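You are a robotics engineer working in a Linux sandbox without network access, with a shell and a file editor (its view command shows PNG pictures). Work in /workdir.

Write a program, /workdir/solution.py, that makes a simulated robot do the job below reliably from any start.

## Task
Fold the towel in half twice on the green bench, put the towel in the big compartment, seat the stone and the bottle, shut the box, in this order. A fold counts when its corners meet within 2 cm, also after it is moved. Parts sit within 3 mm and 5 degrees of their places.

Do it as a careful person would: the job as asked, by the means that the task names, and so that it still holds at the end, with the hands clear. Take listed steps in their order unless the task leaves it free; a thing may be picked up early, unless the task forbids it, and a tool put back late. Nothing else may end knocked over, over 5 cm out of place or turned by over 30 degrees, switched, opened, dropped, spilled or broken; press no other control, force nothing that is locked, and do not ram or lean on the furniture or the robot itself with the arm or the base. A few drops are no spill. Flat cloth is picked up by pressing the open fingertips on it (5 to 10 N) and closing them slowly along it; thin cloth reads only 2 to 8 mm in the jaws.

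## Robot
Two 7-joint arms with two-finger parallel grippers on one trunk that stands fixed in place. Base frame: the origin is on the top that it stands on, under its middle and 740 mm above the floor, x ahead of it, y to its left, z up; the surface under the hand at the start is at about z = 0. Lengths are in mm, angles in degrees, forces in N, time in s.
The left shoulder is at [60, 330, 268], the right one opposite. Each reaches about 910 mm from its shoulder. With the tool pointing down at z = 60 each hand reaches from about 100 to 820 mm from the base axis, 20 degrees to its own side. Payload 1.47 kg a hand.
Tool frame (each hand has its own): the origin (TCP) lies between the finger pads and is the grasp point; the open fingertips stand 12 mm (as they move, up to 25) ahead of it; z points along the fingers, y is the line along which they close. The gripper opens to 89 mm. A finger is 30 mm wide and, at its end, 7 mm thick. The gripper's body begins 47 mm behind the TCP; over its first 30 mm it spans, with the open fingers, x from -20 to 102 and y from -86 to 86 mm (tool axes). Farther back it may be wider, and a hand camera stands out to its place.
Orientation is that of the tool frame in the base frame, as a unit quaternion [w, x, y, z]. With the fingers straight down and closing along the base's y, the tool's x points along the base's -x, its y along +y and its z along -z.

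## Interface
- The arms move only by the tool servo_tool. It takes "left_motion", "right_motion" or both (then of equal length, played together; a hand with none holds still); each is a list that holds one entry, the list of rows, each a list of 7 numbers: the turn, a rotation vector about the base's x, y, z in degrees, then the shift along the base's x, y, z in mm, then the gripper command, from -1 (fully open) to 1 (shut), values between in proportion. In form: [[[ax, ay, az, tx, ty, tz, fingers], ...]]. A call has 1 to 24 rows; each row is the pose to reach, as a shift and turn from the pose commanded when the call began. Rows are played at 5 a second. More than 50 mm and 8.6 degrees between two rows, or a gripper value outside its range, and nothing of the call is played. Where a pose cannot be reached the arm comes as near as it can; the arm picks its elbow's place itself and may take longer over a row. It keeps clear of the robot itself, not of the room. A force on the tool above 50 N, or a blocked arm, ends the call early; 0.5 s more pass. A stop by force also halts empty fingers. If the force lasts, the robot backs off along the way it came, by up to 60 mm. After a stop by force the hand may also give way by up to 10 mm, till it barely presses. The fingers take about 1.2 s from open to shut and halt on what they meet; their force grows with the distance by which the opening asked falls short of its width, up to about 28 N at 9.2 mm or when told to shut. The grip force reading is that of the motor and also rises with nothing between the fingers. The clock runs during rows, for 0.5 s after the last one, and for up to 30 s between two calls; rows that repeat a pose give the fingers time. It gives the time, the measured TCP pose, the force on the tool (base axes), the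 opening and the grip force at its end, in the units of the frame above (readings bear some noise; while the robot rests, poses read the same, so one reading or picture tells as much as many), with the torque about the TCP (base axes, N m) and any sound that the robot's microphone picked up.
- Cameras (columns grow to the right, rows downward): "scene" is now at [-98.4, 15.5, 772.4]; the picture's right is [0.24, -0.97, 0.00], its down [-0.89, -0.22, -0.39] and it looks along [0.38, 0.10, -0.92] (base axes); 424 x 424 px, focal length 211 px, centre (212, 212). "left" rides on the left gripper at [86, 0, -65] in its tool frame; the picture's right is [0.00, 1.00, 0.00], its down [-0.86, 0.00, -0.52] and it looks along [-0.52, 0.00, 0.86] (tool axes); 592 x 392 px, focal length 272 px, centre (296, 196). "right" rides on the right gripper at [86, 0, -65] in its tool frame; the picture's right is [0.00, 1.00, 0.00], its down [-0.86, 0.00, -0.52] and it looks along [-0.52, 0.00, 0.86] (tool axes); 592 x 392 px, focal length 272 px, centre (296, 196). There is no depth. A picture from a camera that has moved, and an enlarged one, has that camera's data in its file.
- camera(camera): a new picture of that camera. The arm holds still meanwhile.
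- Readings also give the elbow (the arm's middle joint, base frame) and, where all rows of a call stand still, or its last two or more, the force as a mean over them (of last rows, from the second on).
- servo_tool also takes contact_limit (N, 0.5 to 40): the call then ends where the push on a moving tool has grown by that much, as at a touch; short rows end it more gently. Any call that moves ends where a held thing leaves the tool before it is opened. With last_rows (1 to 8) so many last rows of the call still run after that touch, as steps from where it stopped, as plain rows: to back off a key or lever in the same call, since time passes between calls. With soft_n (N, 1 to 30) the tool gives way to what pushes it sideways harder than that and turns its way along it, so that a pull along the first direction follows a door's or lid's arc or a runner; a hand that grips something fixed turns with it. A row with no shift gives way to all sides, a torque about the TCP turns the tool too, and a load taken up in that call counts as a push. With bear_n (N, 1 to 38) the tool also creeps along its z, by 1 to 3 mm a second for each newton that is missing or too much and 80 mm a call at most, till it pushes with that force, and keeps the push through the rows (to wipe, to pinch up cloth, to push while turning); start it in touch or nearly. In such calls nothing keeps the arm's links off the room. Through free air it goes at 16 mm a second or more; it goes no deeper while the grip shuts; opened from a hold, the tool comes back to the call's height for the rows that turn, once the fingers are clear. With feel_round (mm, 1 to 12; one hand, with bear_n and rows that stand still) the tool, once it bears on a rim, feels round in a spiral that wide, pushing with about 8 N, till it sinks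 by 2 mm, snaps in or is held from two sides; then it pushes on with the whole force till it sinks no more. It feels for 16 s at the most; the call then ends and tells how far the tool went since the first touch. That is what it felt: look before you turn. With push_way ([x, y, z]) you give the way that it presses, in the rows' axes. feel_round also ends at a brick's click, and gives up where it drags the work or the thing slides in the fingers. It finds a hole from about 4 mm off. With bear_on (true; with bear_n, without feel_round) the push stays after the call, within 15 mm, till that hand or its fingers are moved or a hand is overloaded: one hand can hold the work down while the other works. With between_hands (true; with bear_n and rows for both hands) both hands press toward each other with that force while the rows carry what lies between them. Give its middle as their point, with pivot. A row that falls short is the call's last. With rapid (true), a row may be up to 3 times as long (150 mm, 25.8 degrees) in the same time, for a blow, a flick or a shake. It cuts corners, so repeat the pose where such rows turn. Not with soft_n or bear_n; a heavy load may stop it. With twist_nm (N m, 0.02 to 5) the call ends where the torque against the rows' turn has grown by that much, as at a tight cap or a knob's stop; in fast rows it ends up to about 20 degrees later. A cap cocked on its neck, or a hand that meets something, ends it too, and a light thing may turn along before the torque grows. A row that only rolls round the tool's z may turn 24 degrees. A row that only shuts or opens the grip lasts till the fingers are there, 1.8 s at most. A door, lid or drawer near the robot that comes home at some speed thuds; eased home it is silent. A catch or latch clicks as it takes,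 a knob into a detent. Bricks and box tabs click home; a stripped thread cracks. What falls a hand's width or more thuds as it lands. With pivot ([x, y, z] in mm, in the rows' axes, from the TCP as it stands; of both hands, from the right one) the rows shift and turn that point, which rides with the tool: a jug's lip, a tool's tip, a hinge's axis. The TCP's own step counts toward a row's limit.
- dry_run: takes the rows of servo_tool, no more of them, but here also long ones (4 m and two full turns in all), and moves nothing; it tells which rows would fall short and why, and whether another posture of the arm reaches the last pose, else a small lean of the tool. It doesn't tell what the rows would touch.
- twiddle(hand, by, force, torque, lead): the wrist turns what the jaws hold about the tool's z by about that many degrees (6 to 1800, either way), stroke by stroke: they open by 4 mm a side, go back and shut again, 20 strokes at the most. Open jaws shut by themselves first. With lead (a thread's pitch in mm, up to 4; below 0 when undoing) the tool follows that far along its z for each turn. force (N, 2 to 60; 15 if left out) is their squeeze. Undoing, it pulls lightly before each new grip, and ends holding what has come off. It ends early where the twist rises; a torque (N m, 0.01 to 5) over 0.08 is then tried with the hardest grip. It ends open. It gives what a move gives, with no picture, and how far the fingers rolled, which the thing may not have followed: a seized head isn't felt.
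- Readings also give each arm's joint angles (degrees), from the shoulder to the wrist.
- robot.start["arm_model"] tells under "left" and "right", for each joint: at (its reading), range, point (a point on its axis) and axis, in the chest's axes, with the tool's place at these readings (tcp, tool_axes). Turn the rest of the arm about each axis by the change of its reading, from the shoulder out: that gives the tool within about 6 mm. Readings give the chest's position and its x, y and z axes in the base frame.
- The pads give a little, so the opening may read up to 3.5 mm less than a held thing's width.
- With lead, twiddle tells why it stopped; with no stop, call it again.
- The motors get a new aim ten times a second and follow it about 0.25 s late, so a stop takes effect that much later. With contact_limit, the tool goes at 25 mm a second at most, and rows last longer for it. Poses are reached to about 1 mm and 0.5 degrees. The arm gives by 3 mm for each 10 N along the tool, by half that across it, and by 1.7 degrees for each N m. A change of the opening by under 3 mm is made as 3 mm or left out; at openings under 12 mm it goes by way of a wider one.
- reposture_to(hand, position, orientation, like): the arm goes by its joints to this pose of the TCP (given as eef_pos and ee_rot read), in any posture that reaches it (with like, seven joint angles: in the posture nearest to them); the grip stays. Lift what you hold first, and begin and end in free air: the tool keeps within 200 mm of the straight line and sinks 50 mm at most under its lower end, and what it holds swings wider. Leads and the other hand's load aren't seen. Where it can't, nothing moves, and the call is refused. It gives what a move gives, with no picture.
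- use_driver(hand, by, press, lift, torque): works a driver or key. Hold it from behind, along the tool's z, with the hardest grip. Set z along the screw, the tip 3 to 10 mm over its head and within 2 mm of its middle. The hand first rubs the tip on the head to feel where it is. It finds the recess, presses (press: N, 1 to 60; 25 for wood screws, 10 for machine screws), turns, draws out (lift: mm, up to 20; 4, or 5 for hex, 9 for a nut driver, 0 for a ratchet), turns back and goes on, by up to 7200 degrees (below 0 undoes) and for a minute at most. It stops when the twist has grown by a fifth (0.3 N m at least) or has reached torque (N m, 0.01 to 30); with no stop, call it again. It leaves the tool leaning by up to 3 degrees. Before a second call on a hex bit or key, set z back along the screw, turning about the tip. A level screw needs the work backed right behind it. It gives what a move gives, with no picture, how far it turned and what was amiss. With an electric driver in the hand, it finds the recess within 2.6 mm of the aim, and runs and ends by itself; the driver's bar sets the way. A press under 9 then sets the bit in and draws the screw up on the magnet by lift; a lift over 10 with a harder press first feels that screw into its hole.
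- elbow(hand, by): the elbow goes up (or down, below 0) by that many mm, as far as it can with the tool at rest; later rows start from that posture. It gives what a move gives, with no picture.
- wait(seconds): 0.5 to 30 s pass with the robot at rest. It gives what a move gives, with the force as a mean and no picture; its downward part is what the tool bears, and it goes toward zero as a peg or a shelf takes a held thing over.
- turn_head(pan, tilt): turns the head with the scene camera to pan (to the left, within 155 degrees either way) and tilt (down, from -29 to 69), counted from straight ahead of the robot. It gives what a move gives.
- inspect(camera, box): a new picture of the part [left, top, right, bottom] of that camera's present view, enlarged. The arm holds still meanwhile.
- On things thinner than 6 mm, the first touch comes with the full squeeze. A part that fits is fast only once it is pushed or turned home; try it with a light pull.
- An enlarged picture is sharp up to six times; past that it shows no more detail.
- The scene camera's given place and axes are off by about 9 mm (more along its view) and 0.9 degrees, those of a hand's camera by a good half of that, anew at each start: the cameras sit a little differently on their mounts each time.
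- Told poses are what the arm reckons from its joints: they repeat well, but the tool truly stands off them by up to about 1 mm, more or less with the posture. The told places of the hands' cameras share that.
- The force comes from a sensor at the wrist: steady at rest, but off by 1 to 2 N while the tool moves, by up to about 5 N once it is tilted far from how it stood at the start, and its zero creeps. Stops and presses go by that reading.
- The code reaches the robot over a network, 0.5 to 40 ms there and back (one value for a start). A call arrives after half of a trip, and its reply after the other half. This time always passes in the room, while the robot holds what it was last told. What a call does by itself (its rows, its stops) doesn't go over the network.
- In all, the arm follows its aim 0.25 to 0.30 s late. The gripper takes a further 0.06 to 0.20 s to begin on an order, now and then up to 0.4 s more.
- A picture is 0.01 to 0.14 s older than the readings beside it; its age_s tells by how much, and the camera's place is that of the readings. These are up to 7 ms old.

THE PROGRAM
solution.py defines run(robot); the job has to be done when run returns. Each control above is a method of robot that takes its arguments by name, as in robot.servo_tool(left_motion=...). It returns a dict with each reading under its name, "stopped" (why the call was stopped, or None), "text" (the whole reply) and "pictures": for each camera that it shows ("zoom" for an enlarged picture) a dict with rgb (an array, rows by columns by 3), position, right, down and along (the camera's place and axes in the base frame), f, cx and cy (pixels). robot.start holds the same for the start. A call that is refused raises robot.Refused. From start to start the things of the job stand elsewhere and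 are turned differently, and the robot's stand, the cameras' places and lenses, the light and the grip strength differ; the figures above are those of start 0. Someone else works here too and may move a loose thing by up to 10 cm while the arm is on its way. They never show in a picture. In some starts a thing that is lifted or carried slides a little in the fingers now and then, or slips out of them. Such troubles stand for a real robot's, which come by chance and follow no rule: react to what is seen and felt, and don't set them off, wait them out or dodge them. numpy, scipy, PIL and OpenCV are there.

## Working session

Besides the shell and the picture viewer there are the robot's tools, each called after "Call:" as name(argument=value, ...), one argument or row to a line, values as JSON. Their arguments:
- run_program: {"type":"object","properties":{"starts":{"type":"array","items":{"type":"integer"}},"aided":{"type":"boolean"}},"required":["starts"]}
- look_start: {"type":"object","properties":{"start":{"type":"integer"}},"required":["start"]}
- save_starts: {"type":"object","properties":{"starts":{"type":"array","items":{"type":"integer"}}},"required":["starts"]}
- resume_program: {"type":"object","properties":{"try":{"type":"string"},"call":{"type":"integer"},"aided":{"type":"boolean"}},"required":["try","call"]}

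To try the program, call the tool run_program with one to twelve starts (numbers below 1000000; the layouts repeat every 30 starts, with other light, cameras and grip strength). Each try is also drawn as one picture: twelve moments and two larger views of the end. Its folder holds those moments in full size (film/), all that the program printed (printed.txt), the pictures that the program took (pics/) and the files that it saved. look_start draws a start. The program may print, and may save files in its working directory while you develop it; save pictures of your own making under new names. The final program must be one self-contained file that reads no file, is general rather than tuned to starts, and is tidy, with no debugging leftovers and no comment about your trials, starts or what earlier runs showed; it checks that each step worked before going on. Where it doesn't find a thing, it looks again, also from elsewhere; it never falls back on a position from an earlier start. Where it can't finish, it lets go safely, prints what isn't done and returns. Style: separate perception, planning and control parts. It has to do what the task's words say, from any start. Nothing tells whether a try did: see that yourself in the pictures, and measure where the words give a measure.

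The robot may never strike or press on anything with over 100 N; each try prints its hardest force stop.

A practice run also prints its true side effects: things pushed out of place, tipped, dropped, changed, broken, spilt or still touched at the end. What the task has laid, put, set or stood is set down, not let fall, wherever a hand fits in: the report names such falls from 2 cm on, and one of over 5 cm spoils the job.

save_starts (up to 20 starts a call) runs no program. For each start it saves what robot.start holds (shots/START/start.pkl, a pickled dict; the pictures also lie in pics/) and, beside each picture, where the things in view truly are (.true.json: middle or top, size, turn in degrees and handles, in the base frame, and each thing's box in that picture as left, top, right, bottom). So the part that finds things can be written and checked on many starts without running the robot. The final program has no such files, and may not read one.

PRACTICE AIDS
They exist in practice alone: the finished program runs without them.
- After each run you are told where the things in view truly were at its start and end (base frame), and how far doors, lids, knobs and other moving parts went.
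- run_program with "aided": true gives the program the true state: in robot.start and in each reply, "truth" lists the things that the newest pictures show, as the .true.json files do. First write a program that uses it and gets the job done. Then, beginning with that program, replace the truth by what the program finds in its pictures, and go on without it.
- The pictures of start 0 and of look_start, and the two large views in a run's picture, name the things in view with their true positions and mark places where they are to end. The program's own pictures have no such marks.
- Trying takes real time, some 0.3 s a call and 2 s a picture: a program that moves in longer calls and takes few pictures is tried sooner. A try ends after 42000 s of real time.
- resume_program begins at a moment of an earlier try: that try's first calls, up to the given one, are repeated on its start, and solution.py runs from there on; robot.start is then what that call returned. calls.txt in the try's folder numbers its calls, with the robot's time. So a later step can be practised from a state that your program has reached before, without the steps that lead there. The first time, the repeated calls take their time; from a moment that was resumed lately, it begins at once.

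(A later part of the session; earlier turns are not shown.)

```bash
cd /workdir && cat src/c_edges.py
```

```text
# ======================================================================================
# Perception: fitting known shapes to edges
# ======================================================================================

def pieces(starts, ends, length):
    """Cuts the lines from `starts` to `ends` into short pieces, each given by its two ends."""
    cut = []
    for start, end in zip(np.asarray(starts, float), np.asarray(ends, float)):
        points = np.linspace(start, end, int(np.ceil(norm(end - start) / length + 1e-6)) + 1)
        cut.append(np.stack([points[:-1], points[1:]], 1))
    return np.concatenate(cut)


def find_edges(view, image, pixels, reach):
    """Across each piece in the picture, the nearby place where `image` rises most steeply towards its left."""
    normals = -left_of(unit(pixels[:, 1] - pixels[:, 0]))
    steps = np.arange(-reach - 2, reach + 2.1, 0.5)
    spots = np.linspace(pixels[:, 0], pixels[:, 1], 5)[1:-1]
    profiles = view.sample(image, spots[:, :, None] + steps[:, None] * normals[:, None], np.nan).mean(0)
    rises = np.nan_to_num(ndimage.gaussian_filter1d(profiles, 1.6, axis=1, order=1))
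    rises = norm(rises) if rises.ndim == 3 else rises
    peaks = (rises[:, 1:-1] > rises[:, :-2]) & (rises[:, 1:-1] >= rises[:, 2:]) & (np.abs(steps[1:-1]) <= reach)
    best = (peaks * rises[:, 1:-1] * np.exp(-0.5 * (steps[1:-1] / reach) ** 2)).argmax(1)
    before, rise, after = (rises[np.arange(len(best)), best + offset] for offset in range(3))
    shifts = steps[best + 1] + 0.25 * ((after - before) / np.maximum(2 * rise - before - after, 1e-6)).clip(-1, 1)
    return spots[1] + shifts[:, None] * normals, normals, 4.0 * rise * peaks[np.arange(len(best)), best]


def fit_edges(guess, spread, outlines, reaches):
    """Adjusts `guess` till the outlines lie on edges. Returns it with the share of the pieces that do.

    `outlines(values)` lists (view, image, trace), where `trace(values)` gives the pieces in that picture.
    """
    values = guess = np.asarray(guess, float)
    for reach in reaches:
        found = [(trace, *find_edges(view, image, trace(values), reach)) for view, image, trace in outlines(values)]

        def misses(trial):
            return np.concatenate([((trace(trial).mean(1) - marks) * normals).sum(-1)[rises > 4.0]
                                   for trace, marks, normals, rises in found])

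        values = least_squares(lambda trial: np.r_[misses(trial), (trial - guess) / spread * reach / 8], values,
                               loss="soft_l1", f_scale=reach / 10, x_scale=spread, max_nfev=15).x
    return values, (np.abs(misses(values)) < 1.0).sum() / sum(len(entry[1]) for entry in found)


def silhouette(view, pose, hull):
    """The pieces of a convex body's outline in a view, in the body's own axes."""
    order = cv2.convexHull(view.project(pose.outward(hull)).clip(-1e4, 1e4).astype(np.float32), returnPoints=False)[:, 0]
    return pieces(hull[order], hull[np.roll(order, -1)], np.ptp(hull, axis=0).max() / 18)


# Straight edges of an open finger, from the middle of its pad's tip.
FINGER_EDGES = pieces([(17.3, 2.5, -3.3), (17.3, 6.3, -5), (9.5, 13.1, -16), (-11, 0.1, -1.1), (-14.4, 0.1, -36)],
                      [(17.3, 5.0, -3.3), (17.3, 6.3, -14), (9.5, 13.1, -30), (11, 0.1, -1.1), (-14.4, 0.1, -6)], 2.4)


def hand_camera_mount(view, tool, opening):
    """How a hand's camera sits, from where it sees the open fingers; None if they are not seen well."""
    finger = FINGER_EDGES + [0, opening / 2, tip_length(opening)]
    edges = tool.outward(np.r_[finger, finger[:, ::-1] * [1, -1, 1]])
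    outlines = [(view, view.linear.mean(-1), lambda mount: view.mounted(mount).project(edges))]
    fits = [fit_edges([0, down, along, 0, 0, 0], np.repeat([3.0, 0.35], 3), lambda _: outlines, (20, 10, 5, 2))
            for down, along in ((0, 0), (0, 6), (0, -6), (3, 6), (-3, -6))]
    mount, support = max(fits, key=lambda fit: fit[1])
    return mount if support > 0.7 else None


def scene_camera_mount(views, things):
    """How the scene camera sits, from where it sees the feet of the arms and things of known place."""
    bodies = [(thing.pose, HULLS[thing.name]) for thing in things]
    bodies += [(standing(foot.centre, 0), drum(foot.rim, 0, 8)) for foot in FEET[:2]]

    def outlines(mount):
        for view, (pose, hull) in itertools.product(views, bodies):
            edges = pose.outward(silhouette(view.mounted(mount), pose, hull))
            yield view, view.greenness, lambda trial, view=view, edges=edges: view.mounted(trial).project(edges)

    return fit_edges(np.zeros(6), np.repeat([1.5, 0.15], 3), outlines, (20, 10, 5, 2))[0]


# ======================================================================================
# Perception: the bench and the rigid things
# ======================================================================================

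MATERIALS = {"box": "wood", "lid": "wood", "stone": "stone", "bottle": "pale"}


def blobs(mask, least):
    """The pixels of each patch of a mask, largest first."""
    labels, count = ndimage.label(mask)
    sizes = np.bincount(labels.ravel())
    order = [label for label in np.argsort(-sizes) if label and sizes[label] >= least]
    return [np.argwhere(labels == label)[:, ::-1] for label in order]


def find_bench(view):
    """The bench top and the wall along one of its long sides, as (point, inward normal)."""
    patches = [view.on_plane(pixels, 0.0)[:, :2] for pixels in blobs(ndimage.binary_opening(view.material("bench")), 40)]
    if not patches:
        raise Trouble("the green bench is not in view")
    band = bounding_rect(patches[0])
    band = replace(band, size=(band.size[0] + 1000, band.size[1] + 60))
    bench = bounding_rect(np.concatenate([points for points in patches if (band.distance(points) < 0).all()]))
    ahead = left_of(direction(bench.yaw))
    ahead *= np.sign(ahead[0])
    beyond = Rect(bench.centre + ahead * (bench.size[1] / 2 + 70), bench.yaw, (600, 40)).lattice(20)
    floor_ahead = np.median(view.sample(view.colours, view.project(at_height(beyond, 0.0)))[:, 0]) > 0.5
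    normal = ahead if floor_ahead else -ahead
    return bench, (bench.centre - normal * bench.size[1] / 2, normal)


def edge_near(view, frame):
    """The frame on the bench's edge that lies next to the given one; both face inwards."""
    depths, lanes = np.meshgrid(np.arange(-29.5, 36.0), np.arange(-150.0, 151.0, 5.0))
    points = at_height(Rect(frame[:2], frame[2], (0, 0)).outward(np.stack([depths, lanes], -1)), 0.0)
    green = view.sample(view.material("bench"), view.project(points), 0.5)
    inland = np.maximum.accumulate(ndimage.minimum_filter1d(green, 9) > 0.9, axis=1)
    green, clear = np.maximum(green, inland), inland[:, -1] & (green[:, :8].max(1) < 0.5)
    if clear.sum() < 15:
        raise Trouble("the edge of the bench is not in view")
    slope, depth = siegelslopes(36.0 - green[clear].sum(1), lanes[clear, 0])
    return placed(frame, depth, 0.0, -np.degrees(slope))


def open_edges(views, bench, wall):
    """Frames along the bench's front edge, and along an end of it beyond which views from above show the reddish floor."""
    def floor_share(frames):
        beyond = at_height(np.stack([placed(frames[8:-8], -out) for out in (90.0, 130.0, 170.0)]), 0.0)
        return np.any([view.sample(view.colours[..., 0], view.project(beyond)) > 0.5 for view in views], axis=0).mean()

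    _, *ends, front = sorted(bench.sides(10.0), key=lambda frames: frames[:, :2].mean(0) @ wall[1])
    return np.concatenate([front] + [end for end in ends if floor_share(end) > 0.2])


def share_of(view, material, points):
    pixels = view.project(points)
    return float(view.sample(view.material(material), pixels).sum() / max(view.holds(pixels).sum(), 1))


def rough_places(view, name, region, rest, floor):
    """(x, y, yaw) at which the thing's outline best covers each patch of its colour within `region`."""
    hull = HULLS[name]
    size = np.ptp(hull, axis=0)
    bench, own = view.material("bench"), view.material(MATERIALS[name])
    body = ~bench & ~view.material("dark") if name == "bottle" and not floor else own
    yaws = np.arange(0, 360, 15) if rest is lying else [0] if name == "bottle" else np.arange(0, 180, 6)
    for pixels in blobs(ndimage.binary_closing(own), 12)[:30]:
        middle = view.on_plane(pixels.mean(0), floor + size[2] / 2)
        share = len(pixels) * view.pixel_size(middle) ** 2 / (size[0] * size[1])
        if region.distance(middle) > 0 or not 0.15 < share < 4:
            continue
        grid = Grid(view.on_plane(pixels.mean(0), floor), 1.5 * size.max(), size.max() / 40)
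        evidence = grid.show(view, 1.0 * body - (~own if floor else bench), floor)
        best = []
        for yaw in yaws:
            shadow = grid.cells(view.on_plane(view.project(rest(middle[:2], yaw, floor).outward(hull)), floor))
            inside = np.zeros(evidence.shape, np.float32)
            cv2.fillConvexPoly(inside, cv2.convexHull(shadow.clip(-999, 999).round().astype(np.int32)), 1.0)
            scores = cv2.filter2D(evidence, -1, 2 * inside - cv2.dilate(inside, np.ones((9, 9))), borderType=cv2.BORDER_CONSTANT)
            _, score, _, cell = cv2.minMaxLoc(scores)
            best.append((score, *(middle[:2] + (np.array(cell) - len(scores) // 2) * grid.cell), yaw))
        yield np.array(max(best)[1:])


def fit_thing(views, name, place, rest=standing, floor=0.0):
    """The thing whose outline fits the views best near (x, y, yaw), and the share of the outline that is seen."""
    hull = HULLS[name]

    def pose_at(values):
        return rest(values[:2], values[2], floor)

    def outlines_in(image_of):
        def outlines(values):
            for view in views:
                edges = silhouette(view, pose_at(values), hull)
                yield view, image_of(view), lambda trial, view=view, edges=edges: view.project(pose_at(trial).outward(edges))
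        return outlines

    def around(view):
        return 100.0 * (~view.material(MATERIALS[name]) if floor else view.material("bench"))

    reach = float(np.clip(np.ptp(hull, axis=0).max() / 15 / views[0].pixel_size(pose_at(place).point), 4, 20))
    spread = np.array([20.0, 20.0, 10.0])
    place, _ = fit_edges(place, spread, outlines_in(around), (reach, 3))
    place, support = fit_edges(place, spread, outlines_in(lambda view: view.linear if name == "bottle" or floor else view.greenness), (2,))
    return Thing(name, pose_at(place)), support


def looks_right(view, thing):
    """Whether the picture shows what belongs inside the thing's outline."""
    hull, pose = HULLS[thing.name], thing.pose
    edges = silhouette(view, pose, hull)[:, 0]
    middle = (hull.min(0) + hull.max(0)) / 2
    inside = pose.outward(np.concatenate([middle + part * (edges - middle) for part in (0.3, 0.6, 0.85)]))
    if share_of(view, "bench", inside) > 0.1 or share_of(view, MATERIALS[thing.name], inside) < 0.25:
        return False
    if thing.name == "bottle":
        return share_of(view, "towel", pose.outward(drum(3, 42, 45))) > 0.4
    if thing.name == "stone":
        return share_of(view, "stone", inside) > 0.55 > 2 * share_of(view, "stone", pose.outward(middle + 1.4 * (edges - middle)))
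    has_knob = share_of(view, "grey", pose.outward(drum(5, 36, 39))) > 0.6
    return has_knob == (thing.name == "lid")


def turn_insert_ahead(views, box, yaw=None):
    """The box, turned by half a turn if the reddish insert is at its other end. An earlier `yaw` decides if the towel hides an end."""
    strip = at_height(Rect(np.array([0.0, 92.0]), 0.0, (150, 40)).lattice(10), INSERT_TOP)
    hues = []
    for end in ([1, 1, 1], [1, -1, 1]):
        points = box.pose.outward(strip * end)
        seen = np.concatenate([view.sample(view.colours, view.project(points), -9.0) for view in views])
        wood = seen[(seen[:, 0] > 0.38) & (seen[:, 0] < 0.7)]
        covered = max(share_of(view, "towel", points) for view in views)
        hues.append(-covered if covered > 0.25 else np.median(wood[:, 0] - wood[:, 1]) if len(wood) else 0.44)
    ahead = abs(wrap(box.yaw - yaw)) < 90 if yaw is not None and min(hues) < 0 else hues[0] > hues[1]
    return box if ahead else Thing("box", standing(box.pose.point, box.yaw + 180))


def find_thing(view, name, region, floor=0.0):
    """The best match of a thing within `region` and the share of its outline that is seen, or (None, 0)."""
    best, best_support = None, 0.0
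    for rest in (standing, lying) if name == "bottle" else (standing,):
        for place in rough_places(view, name, region, rest, floor):
            thing, support = fit_thing([view], name, place, rest, floor)
            if support > max(best_support, 0.45) and looks_right(view, thing):
                best, best_support = thing, support + 0.05 * (rest is standing)
    return best, best_support


def locate_roughly(views, name, near, yaw):
    """A thing that lies on or against another one, from where two views show its colour; None if they do not."""
    material, area, middle_height = {"stone": ("stone", 2200, 12.5), "bottle": ("pale", 900, 15.0), "lid": ("dark", 800, 25.0)}[name]
    matches = []
    for pair in itertools.product(*(blobs(ndimage.binary_opening(view.material(material)), 60)[:12] for view in views)):
        rays = [view.rays(pixels.mean(0)) for view, pixels in zip(views, pair)]
        depths = np.linalg.lstsq(np.stack([rays[0], -rays[1]], 1), views[1].pose.point - views[0].pose.point, rcond=None)[0]
        ends = np.array([view.pose.point + depth * ray for view, depth, ray in zip(views, depths, rays)])
        middle = ends.mean(0)
        sizes = [abs(np.log(len(pixels) * view.pixel_size(middle) ** 2 / area)) for view, pixels in zip(views, pair)]
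        if 5 < middle[2] < 115 and norm(middle[:2] - near) < 250 and max(sizes) < 1.1:
            matches.append((norm(ends[0] - ends[1]) + 5 * sum(sizes), middle, pair))
    misfit, middle, pair = min(matches, key=lambda match: match[0], default=(np.inf, None, None))
    if misfit > 16:
        return None
    floor = max(middle[2] - middle_height, 1.0)
    if name == "lid":
        return Thing(name, standing(middle, yaw, floor))
    poses = [(standing, turned) for turned in range(0, 180, 15 if name == "stone" else 180)]
    poses += [(lying, turned) for turned in range(0, 360, 20) if name == "bottle"]
    fits = [fit_thing(views, name, (*middle[:2], turned), rest, floor) for rest, turned in poses]
    return max(fits, key=lambda fit: fit[1] - norm(fit[0].centre - middle[:2]) / 60)[0]


def within_view(view, pose, edges, image):
    """Those of a body's pieces that fall on a part of `image` that is not blanked out."""
    values = view.sample(image, view.project(pose.outward(edges)), np.nan)
    return edges[np.isfinite(values.reshape(len(edges), -1)).all(1)]


def fit_pocket(view, box, held):
    """The box, moved so that its rim and the pockets lie where a view from just above shows them, or None."""
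    cover = np.zeros(view.greenness.shape, np.uint8)
    cv2.fillConvexPoly(cover, cv2.convexHull(view.project(held.pose.outward(HULLS[held.name])).round().astype(np.int32)), 1)
    hidden = ndimage.binary_dilation(cover | view.material("finger"), iterations=5)
    shading = 60 * np.log(view.rgb.mean(-1) + 4)
    outlines = []
    for hull, image in [(HULLS["box"], view.greenness)] + [(POCKETS[name], shading) for name in {held.name, "bottle"}]:
        image = np.where(hidden, np.nan, image)
        edges = within_view(view, box.pose, silhouette(view, box.pose, hull), image)
        if hull is not HULLS["box"]:
            over_rim = view.on_plane(view.project(box.pose.outward(edges[:, 0])), box.prism.height)
            edges = edges[box.prism.distance(over_rim) < -BOX_WALL - 3]
        if len(edges):
            outlines.append((view, image, lambda trial, edges=edges: view.project(standing(trial[:2], trial[2]).outward(edges))))
    place, support = fit_edges((*box.centre, box.yaw), np.array([1.0, 1.0, 0.05]), lambda _: outlines, (8, 4, 2))
    return Thing("box", standing(place[:2], place[2])) if support > 0.45 else None


def fit_held(view, tool, thing, earlier=None):
    """How a held thing lies off from where it is thought to be: a shift and a turn in tool axes.

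    With an `earlier` fit, far slides are tried too; they count only if they fit clearly better than it does.
    """
    local, image, lid = tool.inverse().then(thing.pose), 40 * np.log(view.rgb + 12), thing.name == "lid"
    rim = HULLS["lid"][[1, 3, 7, 5]]

    def outlines(slide):
        pose = tool.then(slid(local, slide))
        for hull in (BOTTLE_BODY, BOTTLE_CAP) if thing.name == "bottle" else (HULLS[thing.name],):
            edges = pieces(rim, np.roll(rim, -1, 0), 10) if lid else silhouette(view, pose, hull)
            edges = np.r_[edges[:1], within_view(view, pose, edges, image)]
            yield view, image, lambda trial, edges=edges: view.project(tool.then(slid(local, trial)).outward(edges))

    spread = np.array([0.3, 0.01, 0.3, 2, 2, 2] if lid else [1, 0.01, 1, 0.01, 0.5, 0.01])
    slide, support = fit_edges(np.zeros(6) if earlier is None else earlier, spread, outlines, (4 if earlier is None else 2.5, 2))
    if earlier is None:
        return slide
    down = -tool.axes[2] * [1, 0, 1]
    trials = itertools.product([2], (0, 9, -9, 20, -20), (0, 7, -7, 15, -15)) if lid else (
        (2, 0, 0), (5, 0, 0), (8, 0, 0), (12, 0, 0), (3, 10, 0), (3, -10, 0))
    fits = [fit_edges(earlier + np.r_[sunk * down, spun * down + [0, tipped, 0]], spread, outlines, (16 if lid else 8, 4, 2))
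            for sunk, tipped, spun in trials]
    return max([(slide, support + 0.1), *fits], key=lambda fit: fit[1])[0]


def slid(local, slide):
    pivot = np.array([0.0, 0.0, 16.0])
    return Pose(pivot + slide[:3], turn_matrix(slide[3:])).then(local.shifted(-pivot))
```

```bash
cd /workdir && ls runs/215_start254/v*.pkl | sed 's/.*\/v//; s/.pkl//' | sort -n | awk '($1>84&&$1<112)||($1>290&&$1<315)||($1>1136&&$1<1215)' | tr '\n' ' '; N=3 H=250 python3 dev/vs.py 215_start254 89 91 1138 1140 1142 && echo ok
```

```text
089 091 093 095 104 106 108 110 294 296 305 307 1138 1140 1142 1144 1146 1155 1157 1162 1166 1168 1177 1179 1184 1187 1192 1196 1204 1206 1208 1210 ok
```

```bash
cd /workdir && N=3 H=270 python3 dev/vs.py 215_start254 089 091 093 095 1140 1142 && echo ok
```

```text
ok
```

View /workdir/dev/m.png

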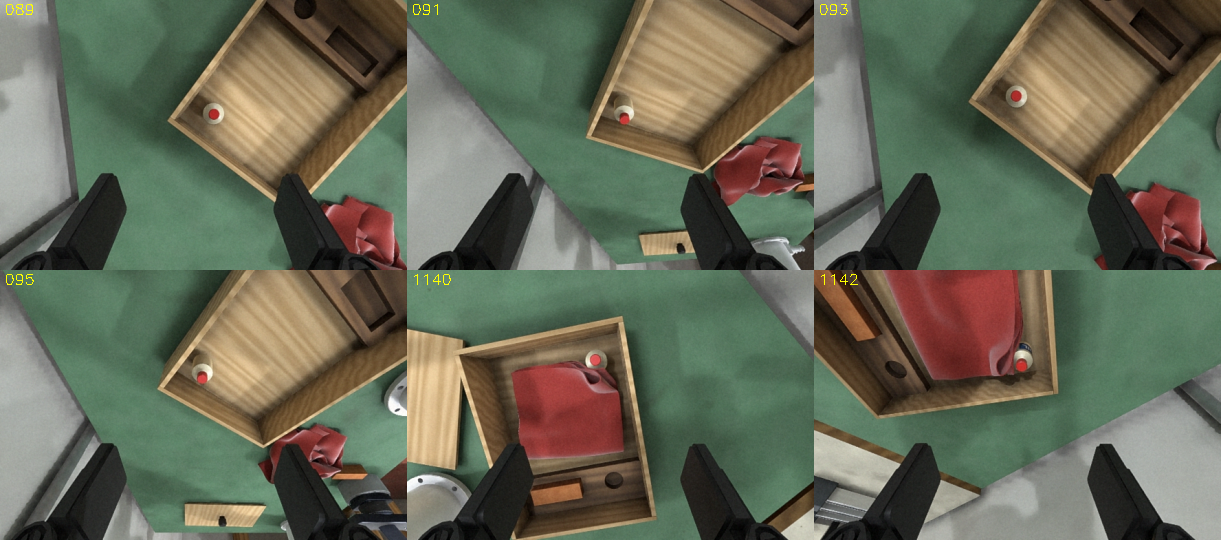

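```bash
cd /workdir && cat src/b_view.py && sed -n '/^BOX_WALL/,/^class Grid/p' src/a_head.py | head -120
```

```text
# ======================================================================================
# Perception: cameras and colours
# ======================================================================================

class View:
    """One picture with its camera. `mount` corrects the told camera pose: a shift and a turn in its own axes."""

    def __init__(self, picture, mount, bench_tint=None):
        self.rgb = np.asarray(picture["rgb"], np.float32)
        self.linear = self.rgb ** 2 / 255
        self.greenness = self.linear[..., 1] - self.linear[..., 0]
        self.focal = float(picture["f"])
        self.middle = np.array([picture["cx"], picture["cy"]], float) - 0.5
        axes = np.array([picture["right"], picture["down"], picture["along"]], float).T
        self.told = Pose(np.array(picture["position"], float), Rotation.from_matrix(axes).as_matrix())
        self.pose = self.told.then(Pose(mount[:3], turn_matrix(mount[3:])))
        logs = np.log(cv2.GaussianBlur(self.rgb, (0, 0), 0.6) + 4.0)
        colours = np.stack([logs[..., 0] - logs[..., 1], logs[..., 1] - logs[..., 2], logs.mean(-1)], -1)
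        self.bench_tint = self._bench_tint(colours, bench_tint)
        self.colours = colours - self.bench_tint

    @staticmethod
    def _bench_tint(colours, earlier):
        green = (colours[..., 0] < -0.15) & (colours[..., 1] > 0.08) & (colours[..., 1] < 0.45) & (colours[..., 2] > 3.5)
        if green.mean() > 0.03:
            return np.median(colours[green], axis=0)
        return np.array([-0.28, 0.27, 4.6], np.float32) if earlier is None else earlier

    def mounted(self, mount):
        view = copy.copy(self)
        view.pose = self.told.then(Pose(mount[:3], turn_matrix(mount[3:])))
        return view

    def project(self, points):
        local = self.pose.inward(points)
        depth = np.where(local[..., 2:] > 1.0, local[..., 2:], 1e-3)
        return self.middle + self.focal * local[..., :2] / depth

    def rays(self, pixels):
        flat = (np.asarray(pixels, float) - self.middle) / self.focal
        return unit(np.concatenate([flat, np.ones(flat.shape[:-1] + (1,))], -1) @ self.pose.axes.T)

    def on_plane(self, pixels, z):
        rays = self.rays(pixels)
        return self.pose.point + rays * (z - self.pose.point[2]) / np.minimum(rays[..., 2:], -1e-3)

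    def holds(self, pixels, border=1.0):
        size = np.array(self.rgb.shape[1::-1]) - 1
        return ((pixels >= border) & (pixels <= size - border)).all(-1)

    def sample(self, image, pixels, outside=0.0):
        pixels = np.clip(pixels, -1e4, 1e4).astype(np.float32)
        sheet = pixels.reshape(-1, pixels.shape[-2], 2)
        values = cv2.remap(np.asarray(image, np.float32), sheet, None, cv2.INTER_LINEAR,
                           borderMode=cv2.BORDER_CONSTANT, borderValue=(outside,) * 3)
        return values.reshape(pixels.shape[:-1] + np.shape(image)[2:])

    def pixel_size(self, point):
        return self.pose.inward(point)[..., 2] / self.focal

    def material(self, name):
        """Mask of a material, told by its colour against that of the bench top."""
        red, yellow, light = np.moveaxis(self.colours, -1, 0)
        if name == "bench":
            return (red < 0.14) & (np.abs(yellow) < 0.2)
        if name == "towel":
            return (red > 0.42) & (yellow < -0.04 + 0.1 * (red - 0.9).clip(0)) & (light > -1.7)
        if name == "box":
            return (red > 0.2) & (yellow > -0.08) & ~self.material("towel")
        if name == "wood":
            return (red > 0.3) & (red < 0.62) & (yellow > -0.02) & (light > -1.0)
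        if name == "stone":
            return (red > 0.58) & (yellow > 0.09) & (light > -1.2)
        if name == "dark":
            return (light < -0.75) & (red > 0.1) & (red < 0.7)
        if name == "finger":
            return ndimage.binary_opening((red > 0.1) & (red < 0.45) & (light < -0.3), iterations=3)
        if name == "grey":
            return (red > 0.14) & (red < 0.42) & (yellow < -0.1)
        return (red > 0.14) & (red < 0.44) & (yellow < 0.03) & (light > -0.1)


class Grid:
    """Square cells on a level plane, for looking at the bench from straight above."""

    def __init__(self, centre, half_size, cell):
        self.cell = cell
        self.origin = np.asarray(centre, float)[:2] - half_size
        counts = np.ceil(2 * np.broadcast_to(half_size, 2) / cell).astype(int) + 1
        self.points = self.place(np.stack(np.meshgrid(np.arange(counts[0]), np.arange(counts[1])), -1))

    def place(self, cells):
        return self.origin + np.asarray(cells, float) * self.cell

    def cells(self, points):
        return (np.asarray(points, float)[..., :2] - self.origin) / self.cell

    def show(self, view, image, z, outside=0.0):
        return view.sample(image, view.project(at_height(self.points, z)), outside)

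    def read(self, image, points, outside=0.0):
        cells = self.cells(points)
        return ndimage.map_coordinates(np.asarray(image, float), [cells[..., 1], cells[..., 0]], order=1, cval=outside)
BOX_WALL, BOX_FLOOR, INSERT_TOP = 7.0, 6.0, 20.0
COMPARTMENT = Rect(np.array([0.0, -31.0]), 0.0, (188.0, 188.0))
SEATS = {"stone": (37.6, 88.15, 8.0), "bottle": (-50.05, 89.9, 8.0), "lid": (0.0, 0.0, 56.0)}
POCKETS = {"stone": cuboid(76.6, 26.4, 12, 12) + SEATS["stone"], "bottle": drum(14.8, 12, 12) + SEATS["bottle"]}
TOWEL_SIDE = 300.0
SHOULDER = {"left": np.array([60.0, 330.0, 268.0]), "right": np.array([60.0, -330.0, 268.0])}
FEET = [disc((x, side * 330), radius, height) for x, radius, height in ((60, 63, 14), (60, 50, 268), (-15, 25, 60))
        for side in (1, -1)] + [disc((0, 0), 46, 100)]


@dataclass
class Thing:
    """A rigid thing; its pose is that of the middle of its underside."""
    name: str
    pose: Pose

    @property
    def upright(self):
        return self.pose.axes[2, 2] > 0.9

    @property
    def yaw(self):
        return float(heading(self.pose.axes[:, 0 if self.upright else 2]))

    @property
    def prism(self):
        points = self.pose.outward(np.r_[HULLS[self.name], KNOB] if self.name == "lid" else HULLS[self.name])
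        return bounding_rect(points, points[:, 2].max())

    @property
    def centre(self):
        return self.prism.centre

    @property
    def floor(self):
        """The height of what it rests on."""
        return self.pose.point[2] - (0.0 if self.upright else 14.0)

    @property
    def skin(self):
        """Points all over its top and its underside."""
        low = self.pose.outward(HULLS[self.name])[:, 2].min()
        return np.concatenate([at_height(self.prism.lattice(45), z) for z in (low, self.prism.height)])


def standing(xy, yaw, z=0.0):
    return Pose(at_height(xy, z), turn(2, yaw))


def lying(xy, yaw, z=0.0):
    """The pose of the bottle on its side, with its middle over `xy` and its cap towards `yaw`."""
    return Pose(at_height(xy - 22.5 * direction(yaw), z + 14.0), turn(2, yaw) @ turn(1, 90))
```

```bash
cd /workdir/dev && cat > t40.py <<'EOF'
from off import *
import json
# all pairs of successive hand views of a stone or bottle that is off the bare bench and not held or seated
out=[]
for run in sorted(os.listdir('/workdir/runs')):
    if int(run[:3])<100 or not os.path.exists(f'/workdir/runs/{run}/log.txt') or 'left the tool' not in open(f'/workdir/runs/{run}/log.txt').read(): continue
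    fs=sorted(glob.glob(f'/workdir/runs/{run}/v*.pkl'),key=lambda f:int(f.split('/v')[-1][:-4])); last=None
    for f in fs:
        d=pickle.load(open(f,'rb')); n=int(f.split('/v')[-1][:-4]); cur={}
        if d['cam'] in d['tool'] and d['tool'][d['cam']][2]>85 and d['pic']['f']<300:
            p,ax,w=d['tool'][d['cam']]; aim=np.array(p)+np.array(ax)@(np.array([86,0,-65.])+270*unit([-.34,0,.94]))
            for t in d['truth'] or []:
                k={'oilstone':'stone','dropper bottle':'bottle'}.get(t['name'])
                if k and abs(aim[2]-20)<3 and norm(aim[:2]-t['centre'][:2])<200:
                    z=t['centre'][2]-(12.5 if k=='stone' else 22.5 if t['tilt']<20 else 14)
                    if z>2.5 and not (k=='stone' and abs(z-8)<1 or k=='bottle' and abs(z-8)<1 and t['tilt']<3): cur[k]=(n,t)
        for k in cur:
            if last and k in last and n-last[k][0]<7 and norm(np.array(last[k][1]['centre'])-cur[k][1]['centre'])<1: out.append((run,k,last[k][0],n))
        last=cur
json.dump(out,open('pairs.json','w')); print(len(out)); 
import collections; print(collections.Counter((r,k) for r,k,*_ in out))
EOF
time python3 t40.py
```

```text
79
Counter({('215_start254', 'bottle'): 50, ('208_start216', 'stone'): 24, ('215_start252', 'bottle'): 3, ('205_start197', 'stone'): 1, ('214_start216', 'stone'): 1})
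real	0m19.907s
user	0m2.176s
sys	0m3.177s
```

```bash
cd /workdir/dev && grep -n "HULLS =\|BOTTLE_BODY =\|BOTTLE_BODY,\|^KNOB" -A1 ../src/a_head.py; cat > t41.py <<'EOF'
from off import *
import json,time
for run,k,a,b in json.load(open('pairs.json')):
    if k!=sys.argv[1]: continue
    V=[load(f'/workdir/runs/{run}/v{n:03d}.pkl') for n in (a,b)]
    if norm(V[0].pose.point-V[1].pose.point)<60: continue
    t=V[0].truth[NAMES[k]]; c=np.array(t['centre']); t0=time.time()
    th=locate_roughly(V,k,c[:2],0.)
    print(a,th and ((th.pose.outward([0,0,t['size'][2]/2 if k=='stone' else 22.5])-c).round().astype(int), 'U' if th.upright else 'L', round(wrap(th.yaw-t['yaw'],180)) if k=='stone' else round(t['tilt'])),end='; ')
print(time.time()-t0)
EOF
python3 t41.py bottle | sed 's/array//g; s/  */ /g'
```

```text
203:BOTTLE_BODY, BOTTLE_CAP = drum(13.9, 0, 30.5), drum(6.9, 35, 44.3)
204:HULLS = {"box": cuboid(202, 264, 0, 62), "shut box": cuboid(202, 264, 0, 67), "lid": cuboid(202, 264, 6, 11),
205:         "stone": cuboid(75, 25, 0, 25), "bottle": np.r_[BOTTLE_BODY, BOTTLE_CAP]}
206:KNOB = drum(15, 11, 39)
207-BOX_WALL, BOX_FLOOR, INSERT_TOP = 7.0, 6.0, 20.0
100 (([ 7, 5, 12]), 'U', 90); 113 (([5, 1, 1]), 'L', 90); 128 (([0, 2, 4]), 'L', 90); 89 (([0, 0, 7]), 'U', 0); 91 (([0, 0, 8]), 'U', 0); 93 (([0, 0, 8]), 'U', 0); 104 (([0, 1, 7]), 'U', 0); 106 (([0, 1, 6]), 'U', 0); 108 (([0, 1, 7]), 'U', 0); 178 (([0, 1, 2]), 'U', 0); 213 (([0, 1, 0]), 'U', 0); 294 (([0, 1, 1]), 'U', 0); 305 (([0, 0, 6]), 'U', 0); 316 (([0, 0, 5]), 'U', 0); 355 (([0, 1, 2]), 'U', 0); 392 (([1, 1, 2]), 'U', 0); 429 (([0, 1, 2]), 'U', 0); 466 (([0, 1, 3]), 'U', 0); 581 (([0, 1, 2]), 'U', 0); 615 (([0, 1, 2]), 'U', 0); 626 (([-1, 1, 5]), 'U', 0); 647 (([-1, 1, 3]), 'U', 0); 668 (([0, 1, 2]), 'U', 0); 696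 (([-1, 1, 3]), 'U', 0); 771 (([-1, 1, 2]), 'U', 0); 809 (([0, 1, 4]), 'U', 0); 834 (([0, 1, 3]), 'U', 0); 935 (([-1, 1, 3]), 'U', 0); 965 (([0, 1, 3]), 'U', 0); 1032 (([0, 1, 1]), 'U', 0); 1064 (([0, 1, 3]), 'U', 0); 1140 (([ 1, 6, -5]), 'L', 0); 1142 (([1, 3, 3]), 'U', 0); 1144 (([0, 1, 7]), 'U', 0); 1155 (([3, 5, 5]), 'L', 0); 1166 (([2, 7, 1]), 'L', 0); 1177 (([ 2, 2, 15]), 'U', 0); 1204 (([ 1, 7, -1]), 'L', 0); 1206 (([0, 1, 8]), 'U', 0); 1208 (([0, 1, 8]), 'U', 0); 1219 (([3, 5, 5]), 'L', 0); 1230 (([ 0, 1, 13]), 'U', 0); 1241 None; 1274 None; 1378 None; 1407 None; 1467 None; 1499 None; 1560 None; 1589 None; 1648 None; 1678 None; 1736 None; 0.013871431350708008
```

```bash
cd /workdir/dev && cat > t42.py <<'EOF'
from off import *
ims=[]
for run,n in [('215_start254',n) for n in (89,1140,1155,1241,1243,1274,1276,1378)]+[('215_start252',100),('215_start252',102)]:
    v=load(f'/workdir/runs/{run}/v{n:03d}.pkl'); t=v.truth.get(NAMES['bottle'])
    if not t: print(n,'no truth'); continue
    c=np.array(t['centre']); p=v.project(c).round().astype(int); s=np.s_[max(p[1]-35,0):p[1]+35,max(p[0]-35,0):p[0]+35]
    m=np.stack([v.material('towel'),v.material('pale'),ndimage.binary_opening(v.material('pale'))],-1)*255
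    ims.append(cv2.resize(np.vstack([v.rgb[s],m[s]]).astype(np.uint8),None,fx=1.7,fy=1.7)); print(n,(v.pose.point-c).round(), round(ndimage.binary_opening(v.material('pale'))[s].sum()*v.pixel_size(c)**2))
save(ims,10)
EOF
python3 t42.py
```

```text
89 [ 12. -12. 258.] 477
1140 [  1. -26. 258.] 358
1155 [  3. -11. 259.] 389
1241 [ -3.  12. 259.] 278
1243 [  -2. -132.  224.] 203
1274 [-101.  -53.  258.] 251
1276 [-33.  73. 224.] 430
1378 [-91. -47. 259.] 220
100 [  9.  23. 263.] 1020
102 [-112.   84.  227.] 845
```

View /workdir/dev/m.png

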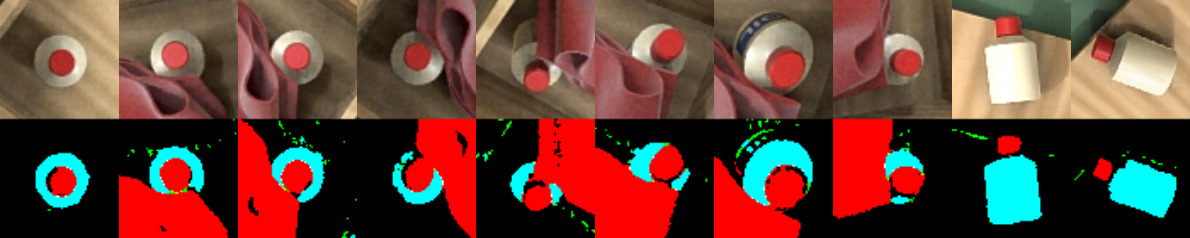

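```bash
cd /workdir && sed -n 1,30p src/a_head.py; grep -n "find_thing(\|fit_thing(\|rough_places(\|with_open_box(" src/*.py | cut -c1-150; sed -n '/^class Rect/,/^def drum/p' src/a_head.py; grep -n "def tool_axes" -A8 src/a_head.py; grep -n "def tip_length" -A4 src/a_head.py
```

```text
"""Fold the towel twice, pack the cleaning kit and shut its box.

Lengths are in mm and angles in degrees, in the robot's base frame, unless a name says otherwise.
The file has four parts: perception (pictures to poses), planning (poses to motions),
control (motions to robot calls) and the job, which ties them together step by step.
"""
import contextlib
import copy
import itertools
import re
from dataclasses import dataclass, field, replace
from functools import cached_property, partial, reduce

import cv2
import numpy as np
from scipy import ndimage
from scipy.optimize import least_squares
from scipy.spatial.transform import Rotation
from scipy.stats import siegelslopes

HANDS = ("left", "right")
SIDES = {"left": 1, "right": -1}
UP = np.array([0.0, 0.0, 1.0])
FULL_OPENING = 89.0


class Trouble(Exception):
    """A step did not work out; the caller may look again and retry."""


src/c_edges.py:143:def rough_places(view, name, region, rest, floor):
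src/c_edges.py:168:def fit_thing(views, name, place, rest=standing, floor=0.0):
src/c_edges.py:222:def find_thing(view, name, region, floor=0.0):
src/c_edges.py:226:        for place in rough_places(view, name, region, rest, floor):
src/c_edges.py:227:            thing, support = fit_thing([view], name, place, rest, floor)
src/c_edges.py:253:    fits = [fit_thing(views, name, (*middle[:2], turned), rest, floor) for rest, turned in poses]
src/f_route.py:14:    def with_open_box(self):
src/g_parts.py:75:    setting = access(hand, goals.then(grip), room.without(name).with_open_box(), width + 8, HOVER[name])
src/g_parts.py:84:    around, best = room.without(thing.name, *beneath).with_open_box(), None
src/g_parts.py:104:    setting = [access(hand, seats[0].then(grips), room.without(*SEATS).with_open_box(), widths + 8, HOVER[thing.name]) for hand in 
src/g_strokes.py:481:        self.box, self.compartment, self.room = box.prism, compartment_of(box), room.with_open_box()
src/h_control.py:276:        margins = np.minimum(arm_margin(hand, postures, self.room.without("towel").with_open_box(), arms.width(hand)),
src/h_control.py:324:        found = [find_thing(view, name, self.bench) for view in views for name in names]
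src/h_control.py:382:        thing, support = fit_thing([view], name, (*guess.centre, guess.yaw), standing if guess.upright else lying)
src/h_control.py:384:            thing, _ = find_thing(view, name, disc(guess.centre, 250.0))
src/i_parts.py:154:            lid, support = fit_thing([view], "shut box", (*box.centre, box.yaw))
class Rect:
    """An upright prism on the bench: a rectangle with its first side along `yaw`, grown all round by `rim`."""
    centre: np.ndarray
    yaw: float
    size: tuple
    height: float = 0.0
    rim: float = 0.0

    def outward(self, local):
        local = np.asarray(local, float)
        along = direction(self.yaw)
        return self.centre + local[..., :1] * along + local[..., 1:2] * left_of(along)

    def inward(self, points):
        along = direction(self.yaw)
        return (np.asarray(points, float)[..., :2] - self.centre) @ np.stack([along, left_of(along)], 1)

    def corners(self):
        return self.outward(np.array([[1, 1], [-1, 1], [-1, -1], [1, -1]]) * (np.array(self.size) / 2 + self.rim))

    def sides(self, spacing):
        """For each side, frames along it that face inwards."""
        corners = self.corners()
        return [at_height(np.linspace(start, end, int(norm(end - start) / spacing) + 1), heading(left_of(end - start)))
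                for start, end in zip(corners, np.roll(corners, -1, 0))]

    def lattice(self, spacing):
        steps = [np.linspace(-side / 2, side / 2, int(side / spacing) + 2) for side in self.size]
        return self.outward(np.stack(np.meshgrid(*steps), -1).reshape(-1, 2))

    def distance(self, points):
        """Signed distance from the outline, negative inside."""
        along, across = np.moveaxis(np.abs(self.inward(points)) - np.array(self.size) / 2, -1, 0)
        return np.sqrt(along.clip(0) ** 2 + across.clip(0) ** 2) + np.maximum(along, across).clip(max=0) - self.rim


def disc(centre, radius, height=0.0):
    return Rect(np.asarray(centre, float)[:2], 0.0, (0.0, 0.0), height, radius)


def bounding_rect(points, height=0.0):
    centre, size, yaw = cv2.minAreaRect(np.asarray(points, np.float32)[:, :2].copy())
    if size[0] < size[1]:
        size, yaw = size[::-1], yaw + 90
    return Rect(np.array(centre), yaw, size, height)


def cuboid(length, width, low, high):
    return np.array(list(itertools.product((-length / 2, length / 2), (-width / 2, width / 2), (low, high))))


def drum(radius, low, high):
106:def tool_axes(yaw, pitch=0.0, roll=0.0):
107-    """Fingers down with the camera on the side opposite to `yaw`; a positive pitch leans the wrist that way too."""
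108-    return turn(2, yaw) @ turn(0, roll) @ turn(1, pitch) @ FINGERS_DOWN
109-
110-
111-def tip_length(opening):
112-    """How far the fingertips stand ahead of the tool's origin; the fingers swing on links of 55 mm."""
113-    return np.sqrt(55.0 ** 2 - (opening / 2 - 9.0) ** 2) - 30.0
114-
111:def tip_length(opening):
112-    """How far the fingertips stand ahead of the tool's origin; the fingers swing on links of 55 mm."""
113-    return np.sqrt(55.0 ** 2 - (opening / 2 - 9.0) ** 2) - 30.0
114-
115-
```

```bash
cd /workdir/dev && cat > /tmp/p.py <<'EOF'
from ed import *
sub('a_head.py','from scipy.optimize import least_squares\n','from scipy.optimize import least_squares, minimize\n')
F='c_edges.py'
sub(F,'def rough_places(view, name, region, rest, floor):','def rough_places(view, name, region, rest):')
sub(F,' if name == "bottle" and not floor else own',' if name == "bottle" else own')
sub(F,'pixels.mean(0), floor + size[2] / 2)','pixels.mean(0), size[2] / 2)')
sub(F,'Grid(view.on_plane(pixels.mean(0), floor), 1.5','Grid(view.on_plane(pixels.mean(0), 0.0), 1.5')
sub(F,'1.0 * body - (~own if floor else bench), floor)','1.0 * body - bench, 0.0)')
sub(F,'rest(middle[:2], yaw, floor).outward(hull)), floor))','rest(middle[:2], yaw).outward(hull)), 0.0))')
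sub(F,'def fit_thing(views, name, place, rest=standing, floor=0.0):','def fit_thing(views, name, place, rest=standing):')
sub(F,'rest(values[:2], values[2], floor)','rest(values[:2], values[2])')
sub(F,'''    def around(view):
        return 100.0 * (~view.material(MATERIALS[name]) if floor else view.material("bench"))

''','')
sub(F,'outlines_in(around), (reach, 3))','outlines_in(lambda view: 100.0 * view.material("bench")), (reach, 3))')
sub(F,'if name == "bottle" or floor else view.greenness','if name == "bottle" else view.greenness')
sub(F,'def find_thing(view, name, region, floor=0.0):','def find_thing(view, name, region):')
sub(F,'rough_places(view, name, region, rest, floor):','rough_places(view, name, region, rest):')
sub(F,'fit_thing([view], name, place, rest, floor)','fit_thing([view], name, place, rest)')
between(F,'def locate_roughly(','def within_view','''def fit_colours(views, name, middle):
    """The stone or the bottle, near the point `middle`, that best covers the patches of its colours in the views."""
    parts = [(HULLS[name], "stone", 1.0, -0.6)] if name == "stone" else [(BOTTLE_BODY, "pale", 1.0, -0.35), (BOTTLE_CAP, "towel", 2.0, -2.0)]
    merits = [[np.where(view.material(material), gain, loss) for _, material, gain, loss in parts] for view in views]

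    def pose_at(values, rest):
        half = 12.5 if name == "stone" else 22.5 if rest is standing else 14.0
        return rest(values[:2], values[3], max(values[2] - half, 1.0))

    def misfit(values, rest):
        total = 0.0
        for view, images in zip(views, merits):
            outlines = [view.project(pose_at(values, rest).outward(hull)).clip(0, view.rgb.shape[1::-1]) for hull, *_ in parts]
            first, last = np.concatenate(outlines).min(0).astype(int), np.concatenate(outlines).max(0).astype(int) + 2
            labels = np.zeros((last - first)[::-1], np.uint8)
            for label, outline in enumerate(outlines, 1):
                cv2.fillConvexPoly(labels, cv2.convexHull((8 * (outline - first)).astype(np.int32)), label, shift=3)
            for label, image in enumerate(images, 1):
                window = image[first[1]:last[1], first[0]:last[0]]
                total -= window[labels[:window.shape[0], :window.shape[1]] == label].sum()
        return total

    guesses = [(standing, yaw) for yaw in range(0, 180, 30 if name == "stone" else 180)]
    guesses += [(lying, yaw) for yaw in range(0, 360, 30) if name == "bottle"]
    steps = np.r_[np.zeros((1, 4)), np.diag([5.0, 5.0, -6.0, 15.0])]
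    fits = [(minimize(misfit, [*middle, yaw], (rest,), "Nelder-Mead", options={"initial_simplex": steps + [*middle, yaw], "maxfev": 150}), rest)
            for rest, yaw in guesses]
    fit, rest = min(fits, key=lambda entry: entry[0].fun)
    return Thing(name, pose_at(fit.x, rest)), -fit.fun * np.mean([view.pixel_size(middle) ** 2 for view in views]) / len(views)


def locate_roughly(views, name, near, yaw):
    """A thing that lies on or against another one, from where two views show its colour; None if they do not."""
    material, area = {"stone": ("stone", 2200), "bottle": ("pale", 500), "lid": ("dark", 800)}[name]
    matches = []
    for pair in itertools.product(*(blobs(ndimage.binary_opening(view.material(material)), 60)[:12] for view in views)):
        rays = [view.rays(pixels.mean(0)) for view, pixels in zip(views, pair)]
        depths = np.linalg.lstsq(np.stack([rays[0], -rays[1]], 1), views[1].pose.point - views[0].pose.point, rcond=None)[0]
        ends = np.array([view.pose.point + depth * ray for view, depth, ray in zip(views, depths, rays)])
        middle = ends.mean(0)
        sizes = [abs(np.log(len(pixels) * view.pixel_size(middle) ** 2 / area)) for view, pixels in zip(views, pair)]
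        misfit = norm(ends[0] - ends[1]) + 5 * sum(sizes)
        if 5 < middle[2] < 115 and norm(middle[:2] - near) < 250 and max(sizes) < 1.2 and misfit < (16 if name == "lid" else 24):
            matches.append((misfit, *middle))
    middles = np.reshape(sorted(matches), (-1, 4))[:3, 1:]
    if name == "lid":
        return Thing(name, standing(middles[0], yaw, max(middles[0, 2] - 25.0, 1.0))) if matches else None
    thing, cover = max((fit_colours(views, name, middle) for middle in middles), key=lambda fit: fit[1], default=(None, 0.0))
    _S["cover"] = cover
    return thing if cover > 0.3 * area else None


''')
EOF
python3 - < /tmp/p.py && cd .. && python3 dev/build.py && cd dev && grep -n "^_S\|_S = " lib.py truth.py | head -3; sed -i "s/else round(t\['tilt'\])),end/else round(t['tilt']),round(lib._S['cover'])),end/; s/^import json,time/import json,time,lib/" t41.py && python3 t41.py bottle | sed 's/array//g; s/  */ /g; s/[(),]//g'; python3 t41.py stone | sed 's/array//g; s/  */ /g; s/[(),]//g'
```

```text
Traceback (most recent call last):
  File "/workdir/dev/t41.py", line 8, in <module>
    th=locate_roughly(V,k,c[:2],0.)
  File "/workdir/dev/lib.py", line 641, in locate_roughly
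    _S["cover"] = cover
    ^^
NameError: name '_S' is not defined
Traceback (most recent call last):
  File "/workdir/dev/t41.py", line 8, in <module>
    th=locate_roughly(V,k,c[:2],0.)
  File "/workdir/dev/lib.py", line 641, in locate_roughly
    _S["cover"] = cover
    ^^
NameError: name '_S' is not defined
```

```bash
cd /workdir/dev && sed -i "s/^import json,time,lib/import json,time,lib; lib._S={}/" t41.py && python3 t41.py bottle | sed 's/array//g; s/  */ /g; s/[(),]//g'; python3 t41.py stone | sed 's/array//g; s/  */ /g; s/[(),]//g'
cat > t43.py <<'EOF'
from off import *
import lib; lib._S={}
# false finds: pairs of views in which the thing is truly not
tot=0
for run,k,a,b in [('214_start216','bottle',496,1100),('215_start252','bottle',519,900),('215_start254','stone',140,1100),('197_start1','stone',319,500)]:
    fs=[f for f in sorted(glob.glob(f'/workdir/runs/{run}/v*.pkl'),key=lambda f:int(f.split('/v')[-1][:-4])) if a<=int(f.split('/v')[-1][:-4])<=b]; last=None
    for f in fs:
        v=load(f)
        if v.cam=='scene' or v.focal>300 or v.width[v.cam]<85: last=None; continue
        if last is not None and norm(v.pose.point-last.pose.point)>60:
            aim=v.on_plane(v.middle+[0,-54],20.)[:2]
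            if norm(aim-last.on_plane(v.middle+[0,-54],20.)[:2])<30:
                th=locate_roughly([last,v],k,aim,0.); t=v.truth.get(NAMES[k]); tot+=1
                if th and (not t or norm(th.centre-t['centre'][:2])>8): print(run,k,f[-8:],th.centre.round(),round(th.floor),th.upright,round(lib._S['cover']),t and np.round(t['centre']))
        last=v
print(tot)
EOF
python3 t43.py
```

```text
100 [ 0 -1 0] 'L' 90 913; 113 [-1 -1 1] 'L' 90 980; 128 [-1 -1 1] 'L' 90 956; 89 [-1 0 0] 'U' 0 607; 91 [-1 0 2] 'U' 0 612; 93 [0 0 0] 'U' 0 637; 104 [-1 1 1] 'U' 0 625; 106 [0 1 5] 'U' 0 625; 108 [0 1 5] 'U' 0 617; 178 [ 0 1 -1] 'U' 0 839; 213 [ 0 0 -6] 'U' 0 776; 294 [ 0 1 -2] 'U' 0 820; 305 [0 0 0] 'U' 0 639; 316 [0 0 1] 'U' 0 641; 355 [ 1 1 -3] 'U' 0 830; 392 [ 1 1 -2] 'U' 0 802; 429 [ 1 1 -3] 'U' 0 817; 466 [ 1 1 -2] 'U' 0 831; 581 [ 1 1 -1] 'U' 0 812; 615 [0 1 0] 'U' 0 796; 626 [-1 1 2] 'U' 0 622; 647 [-1 1 -1] 'U' 0 817; 668 [ 0 1 -1] 'U' 0 807; 696 [0 1 0] 'U' 0 812; 771 [ 0 1 -1] 'U' 0 811; 809 [ 0 1 -1] 'U' 0 800; 834 [ 0 0 -2] 'U' 0 824; 935 [ 0 1 -1] 'U' 0 825; 965 [-1 1 -2] 'U' 0 800; 1032 [ 0 0 -1] 'U' 0 832; 1064 [ 0 1 -1] 'U' 0 814; 1140 [ 0 1 -1] 'U' 0 619; 1142 [ 0 1 -1] 'U' 0 604; 1144 [-1 1 0] 'U' 0 571; 1155 [-1 1 8] 'U' 0 661; 1166 [0 1 1] 'U' 0 571; 1177 [0 1 8] 'U' 0 653; 1204 [0 1 0] 'U' 0 601; 1206 [0 1 0] 'U' 0 591; 1208 [-1 1 0] 'U' 0 570; 1219 [-1 1 7] 'U' 0 651; 1230 [0 1 8] 'U' 0 640; 1241 [-1 0 -6] 'U' 0 422; 1274 [0 1 1] 'U' 0 614; 1378 None; 1407 None; 1467 [0 1 2] 'U' 0 620; 1499 [-1 1 3] 'U' 0 626; 1560 None; 1589 None; 1648 [-1 1 1] 'U' 0 629; 1678 [0 1 2] 'U' 0 601; 1736 None; 0.01375269889831543
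710 [ 0 -1 2] 'U' 1 1919; 391 [0 1 0] 'U' 0 2456; 448 [-1 0 0] 'U' 0 2429; 474 [-1 0 -3] 'U' 1 2659; 496 None; 535 [ 0 1 -1] 'U' 0 2407; 597 [-1 1 -1] 'U' -1 2270; 632 [-1 1 -1] 'U' 0 2177; 691 [-1 1 0] 'U' -1 2456; 712 [-1 1 1] 'U' 0 2296; 800 [-1 0 -1] 'U' 0 2347; 825 [ 0 -2 -5] 'U' -1 2651; 866 [ 0 2 -1] 'U' 0 2168; 925 [-1 -1 0] 'U' 0 2278; 981 [-2 1 -1] 'U' 0 2066; 1002 None; 1175 [ 0 0 -1] 'U' 0 2359; 1224 [-1 -2 -4] 'U' 0 2683; 1248 None; 1287 [-1 1 0] 'U' 0 2187; 1315 None; 1346 [-2 0 -3] 'U' 1 2420; 1370 None; 1404 [-1 -1 -3] 'U' 0 2307; 1424 [-1 -1 -3] 'U' 0 2635; 431 [-1 1 -1] 'U' 0 2441; 0.10193181037902832
94
```

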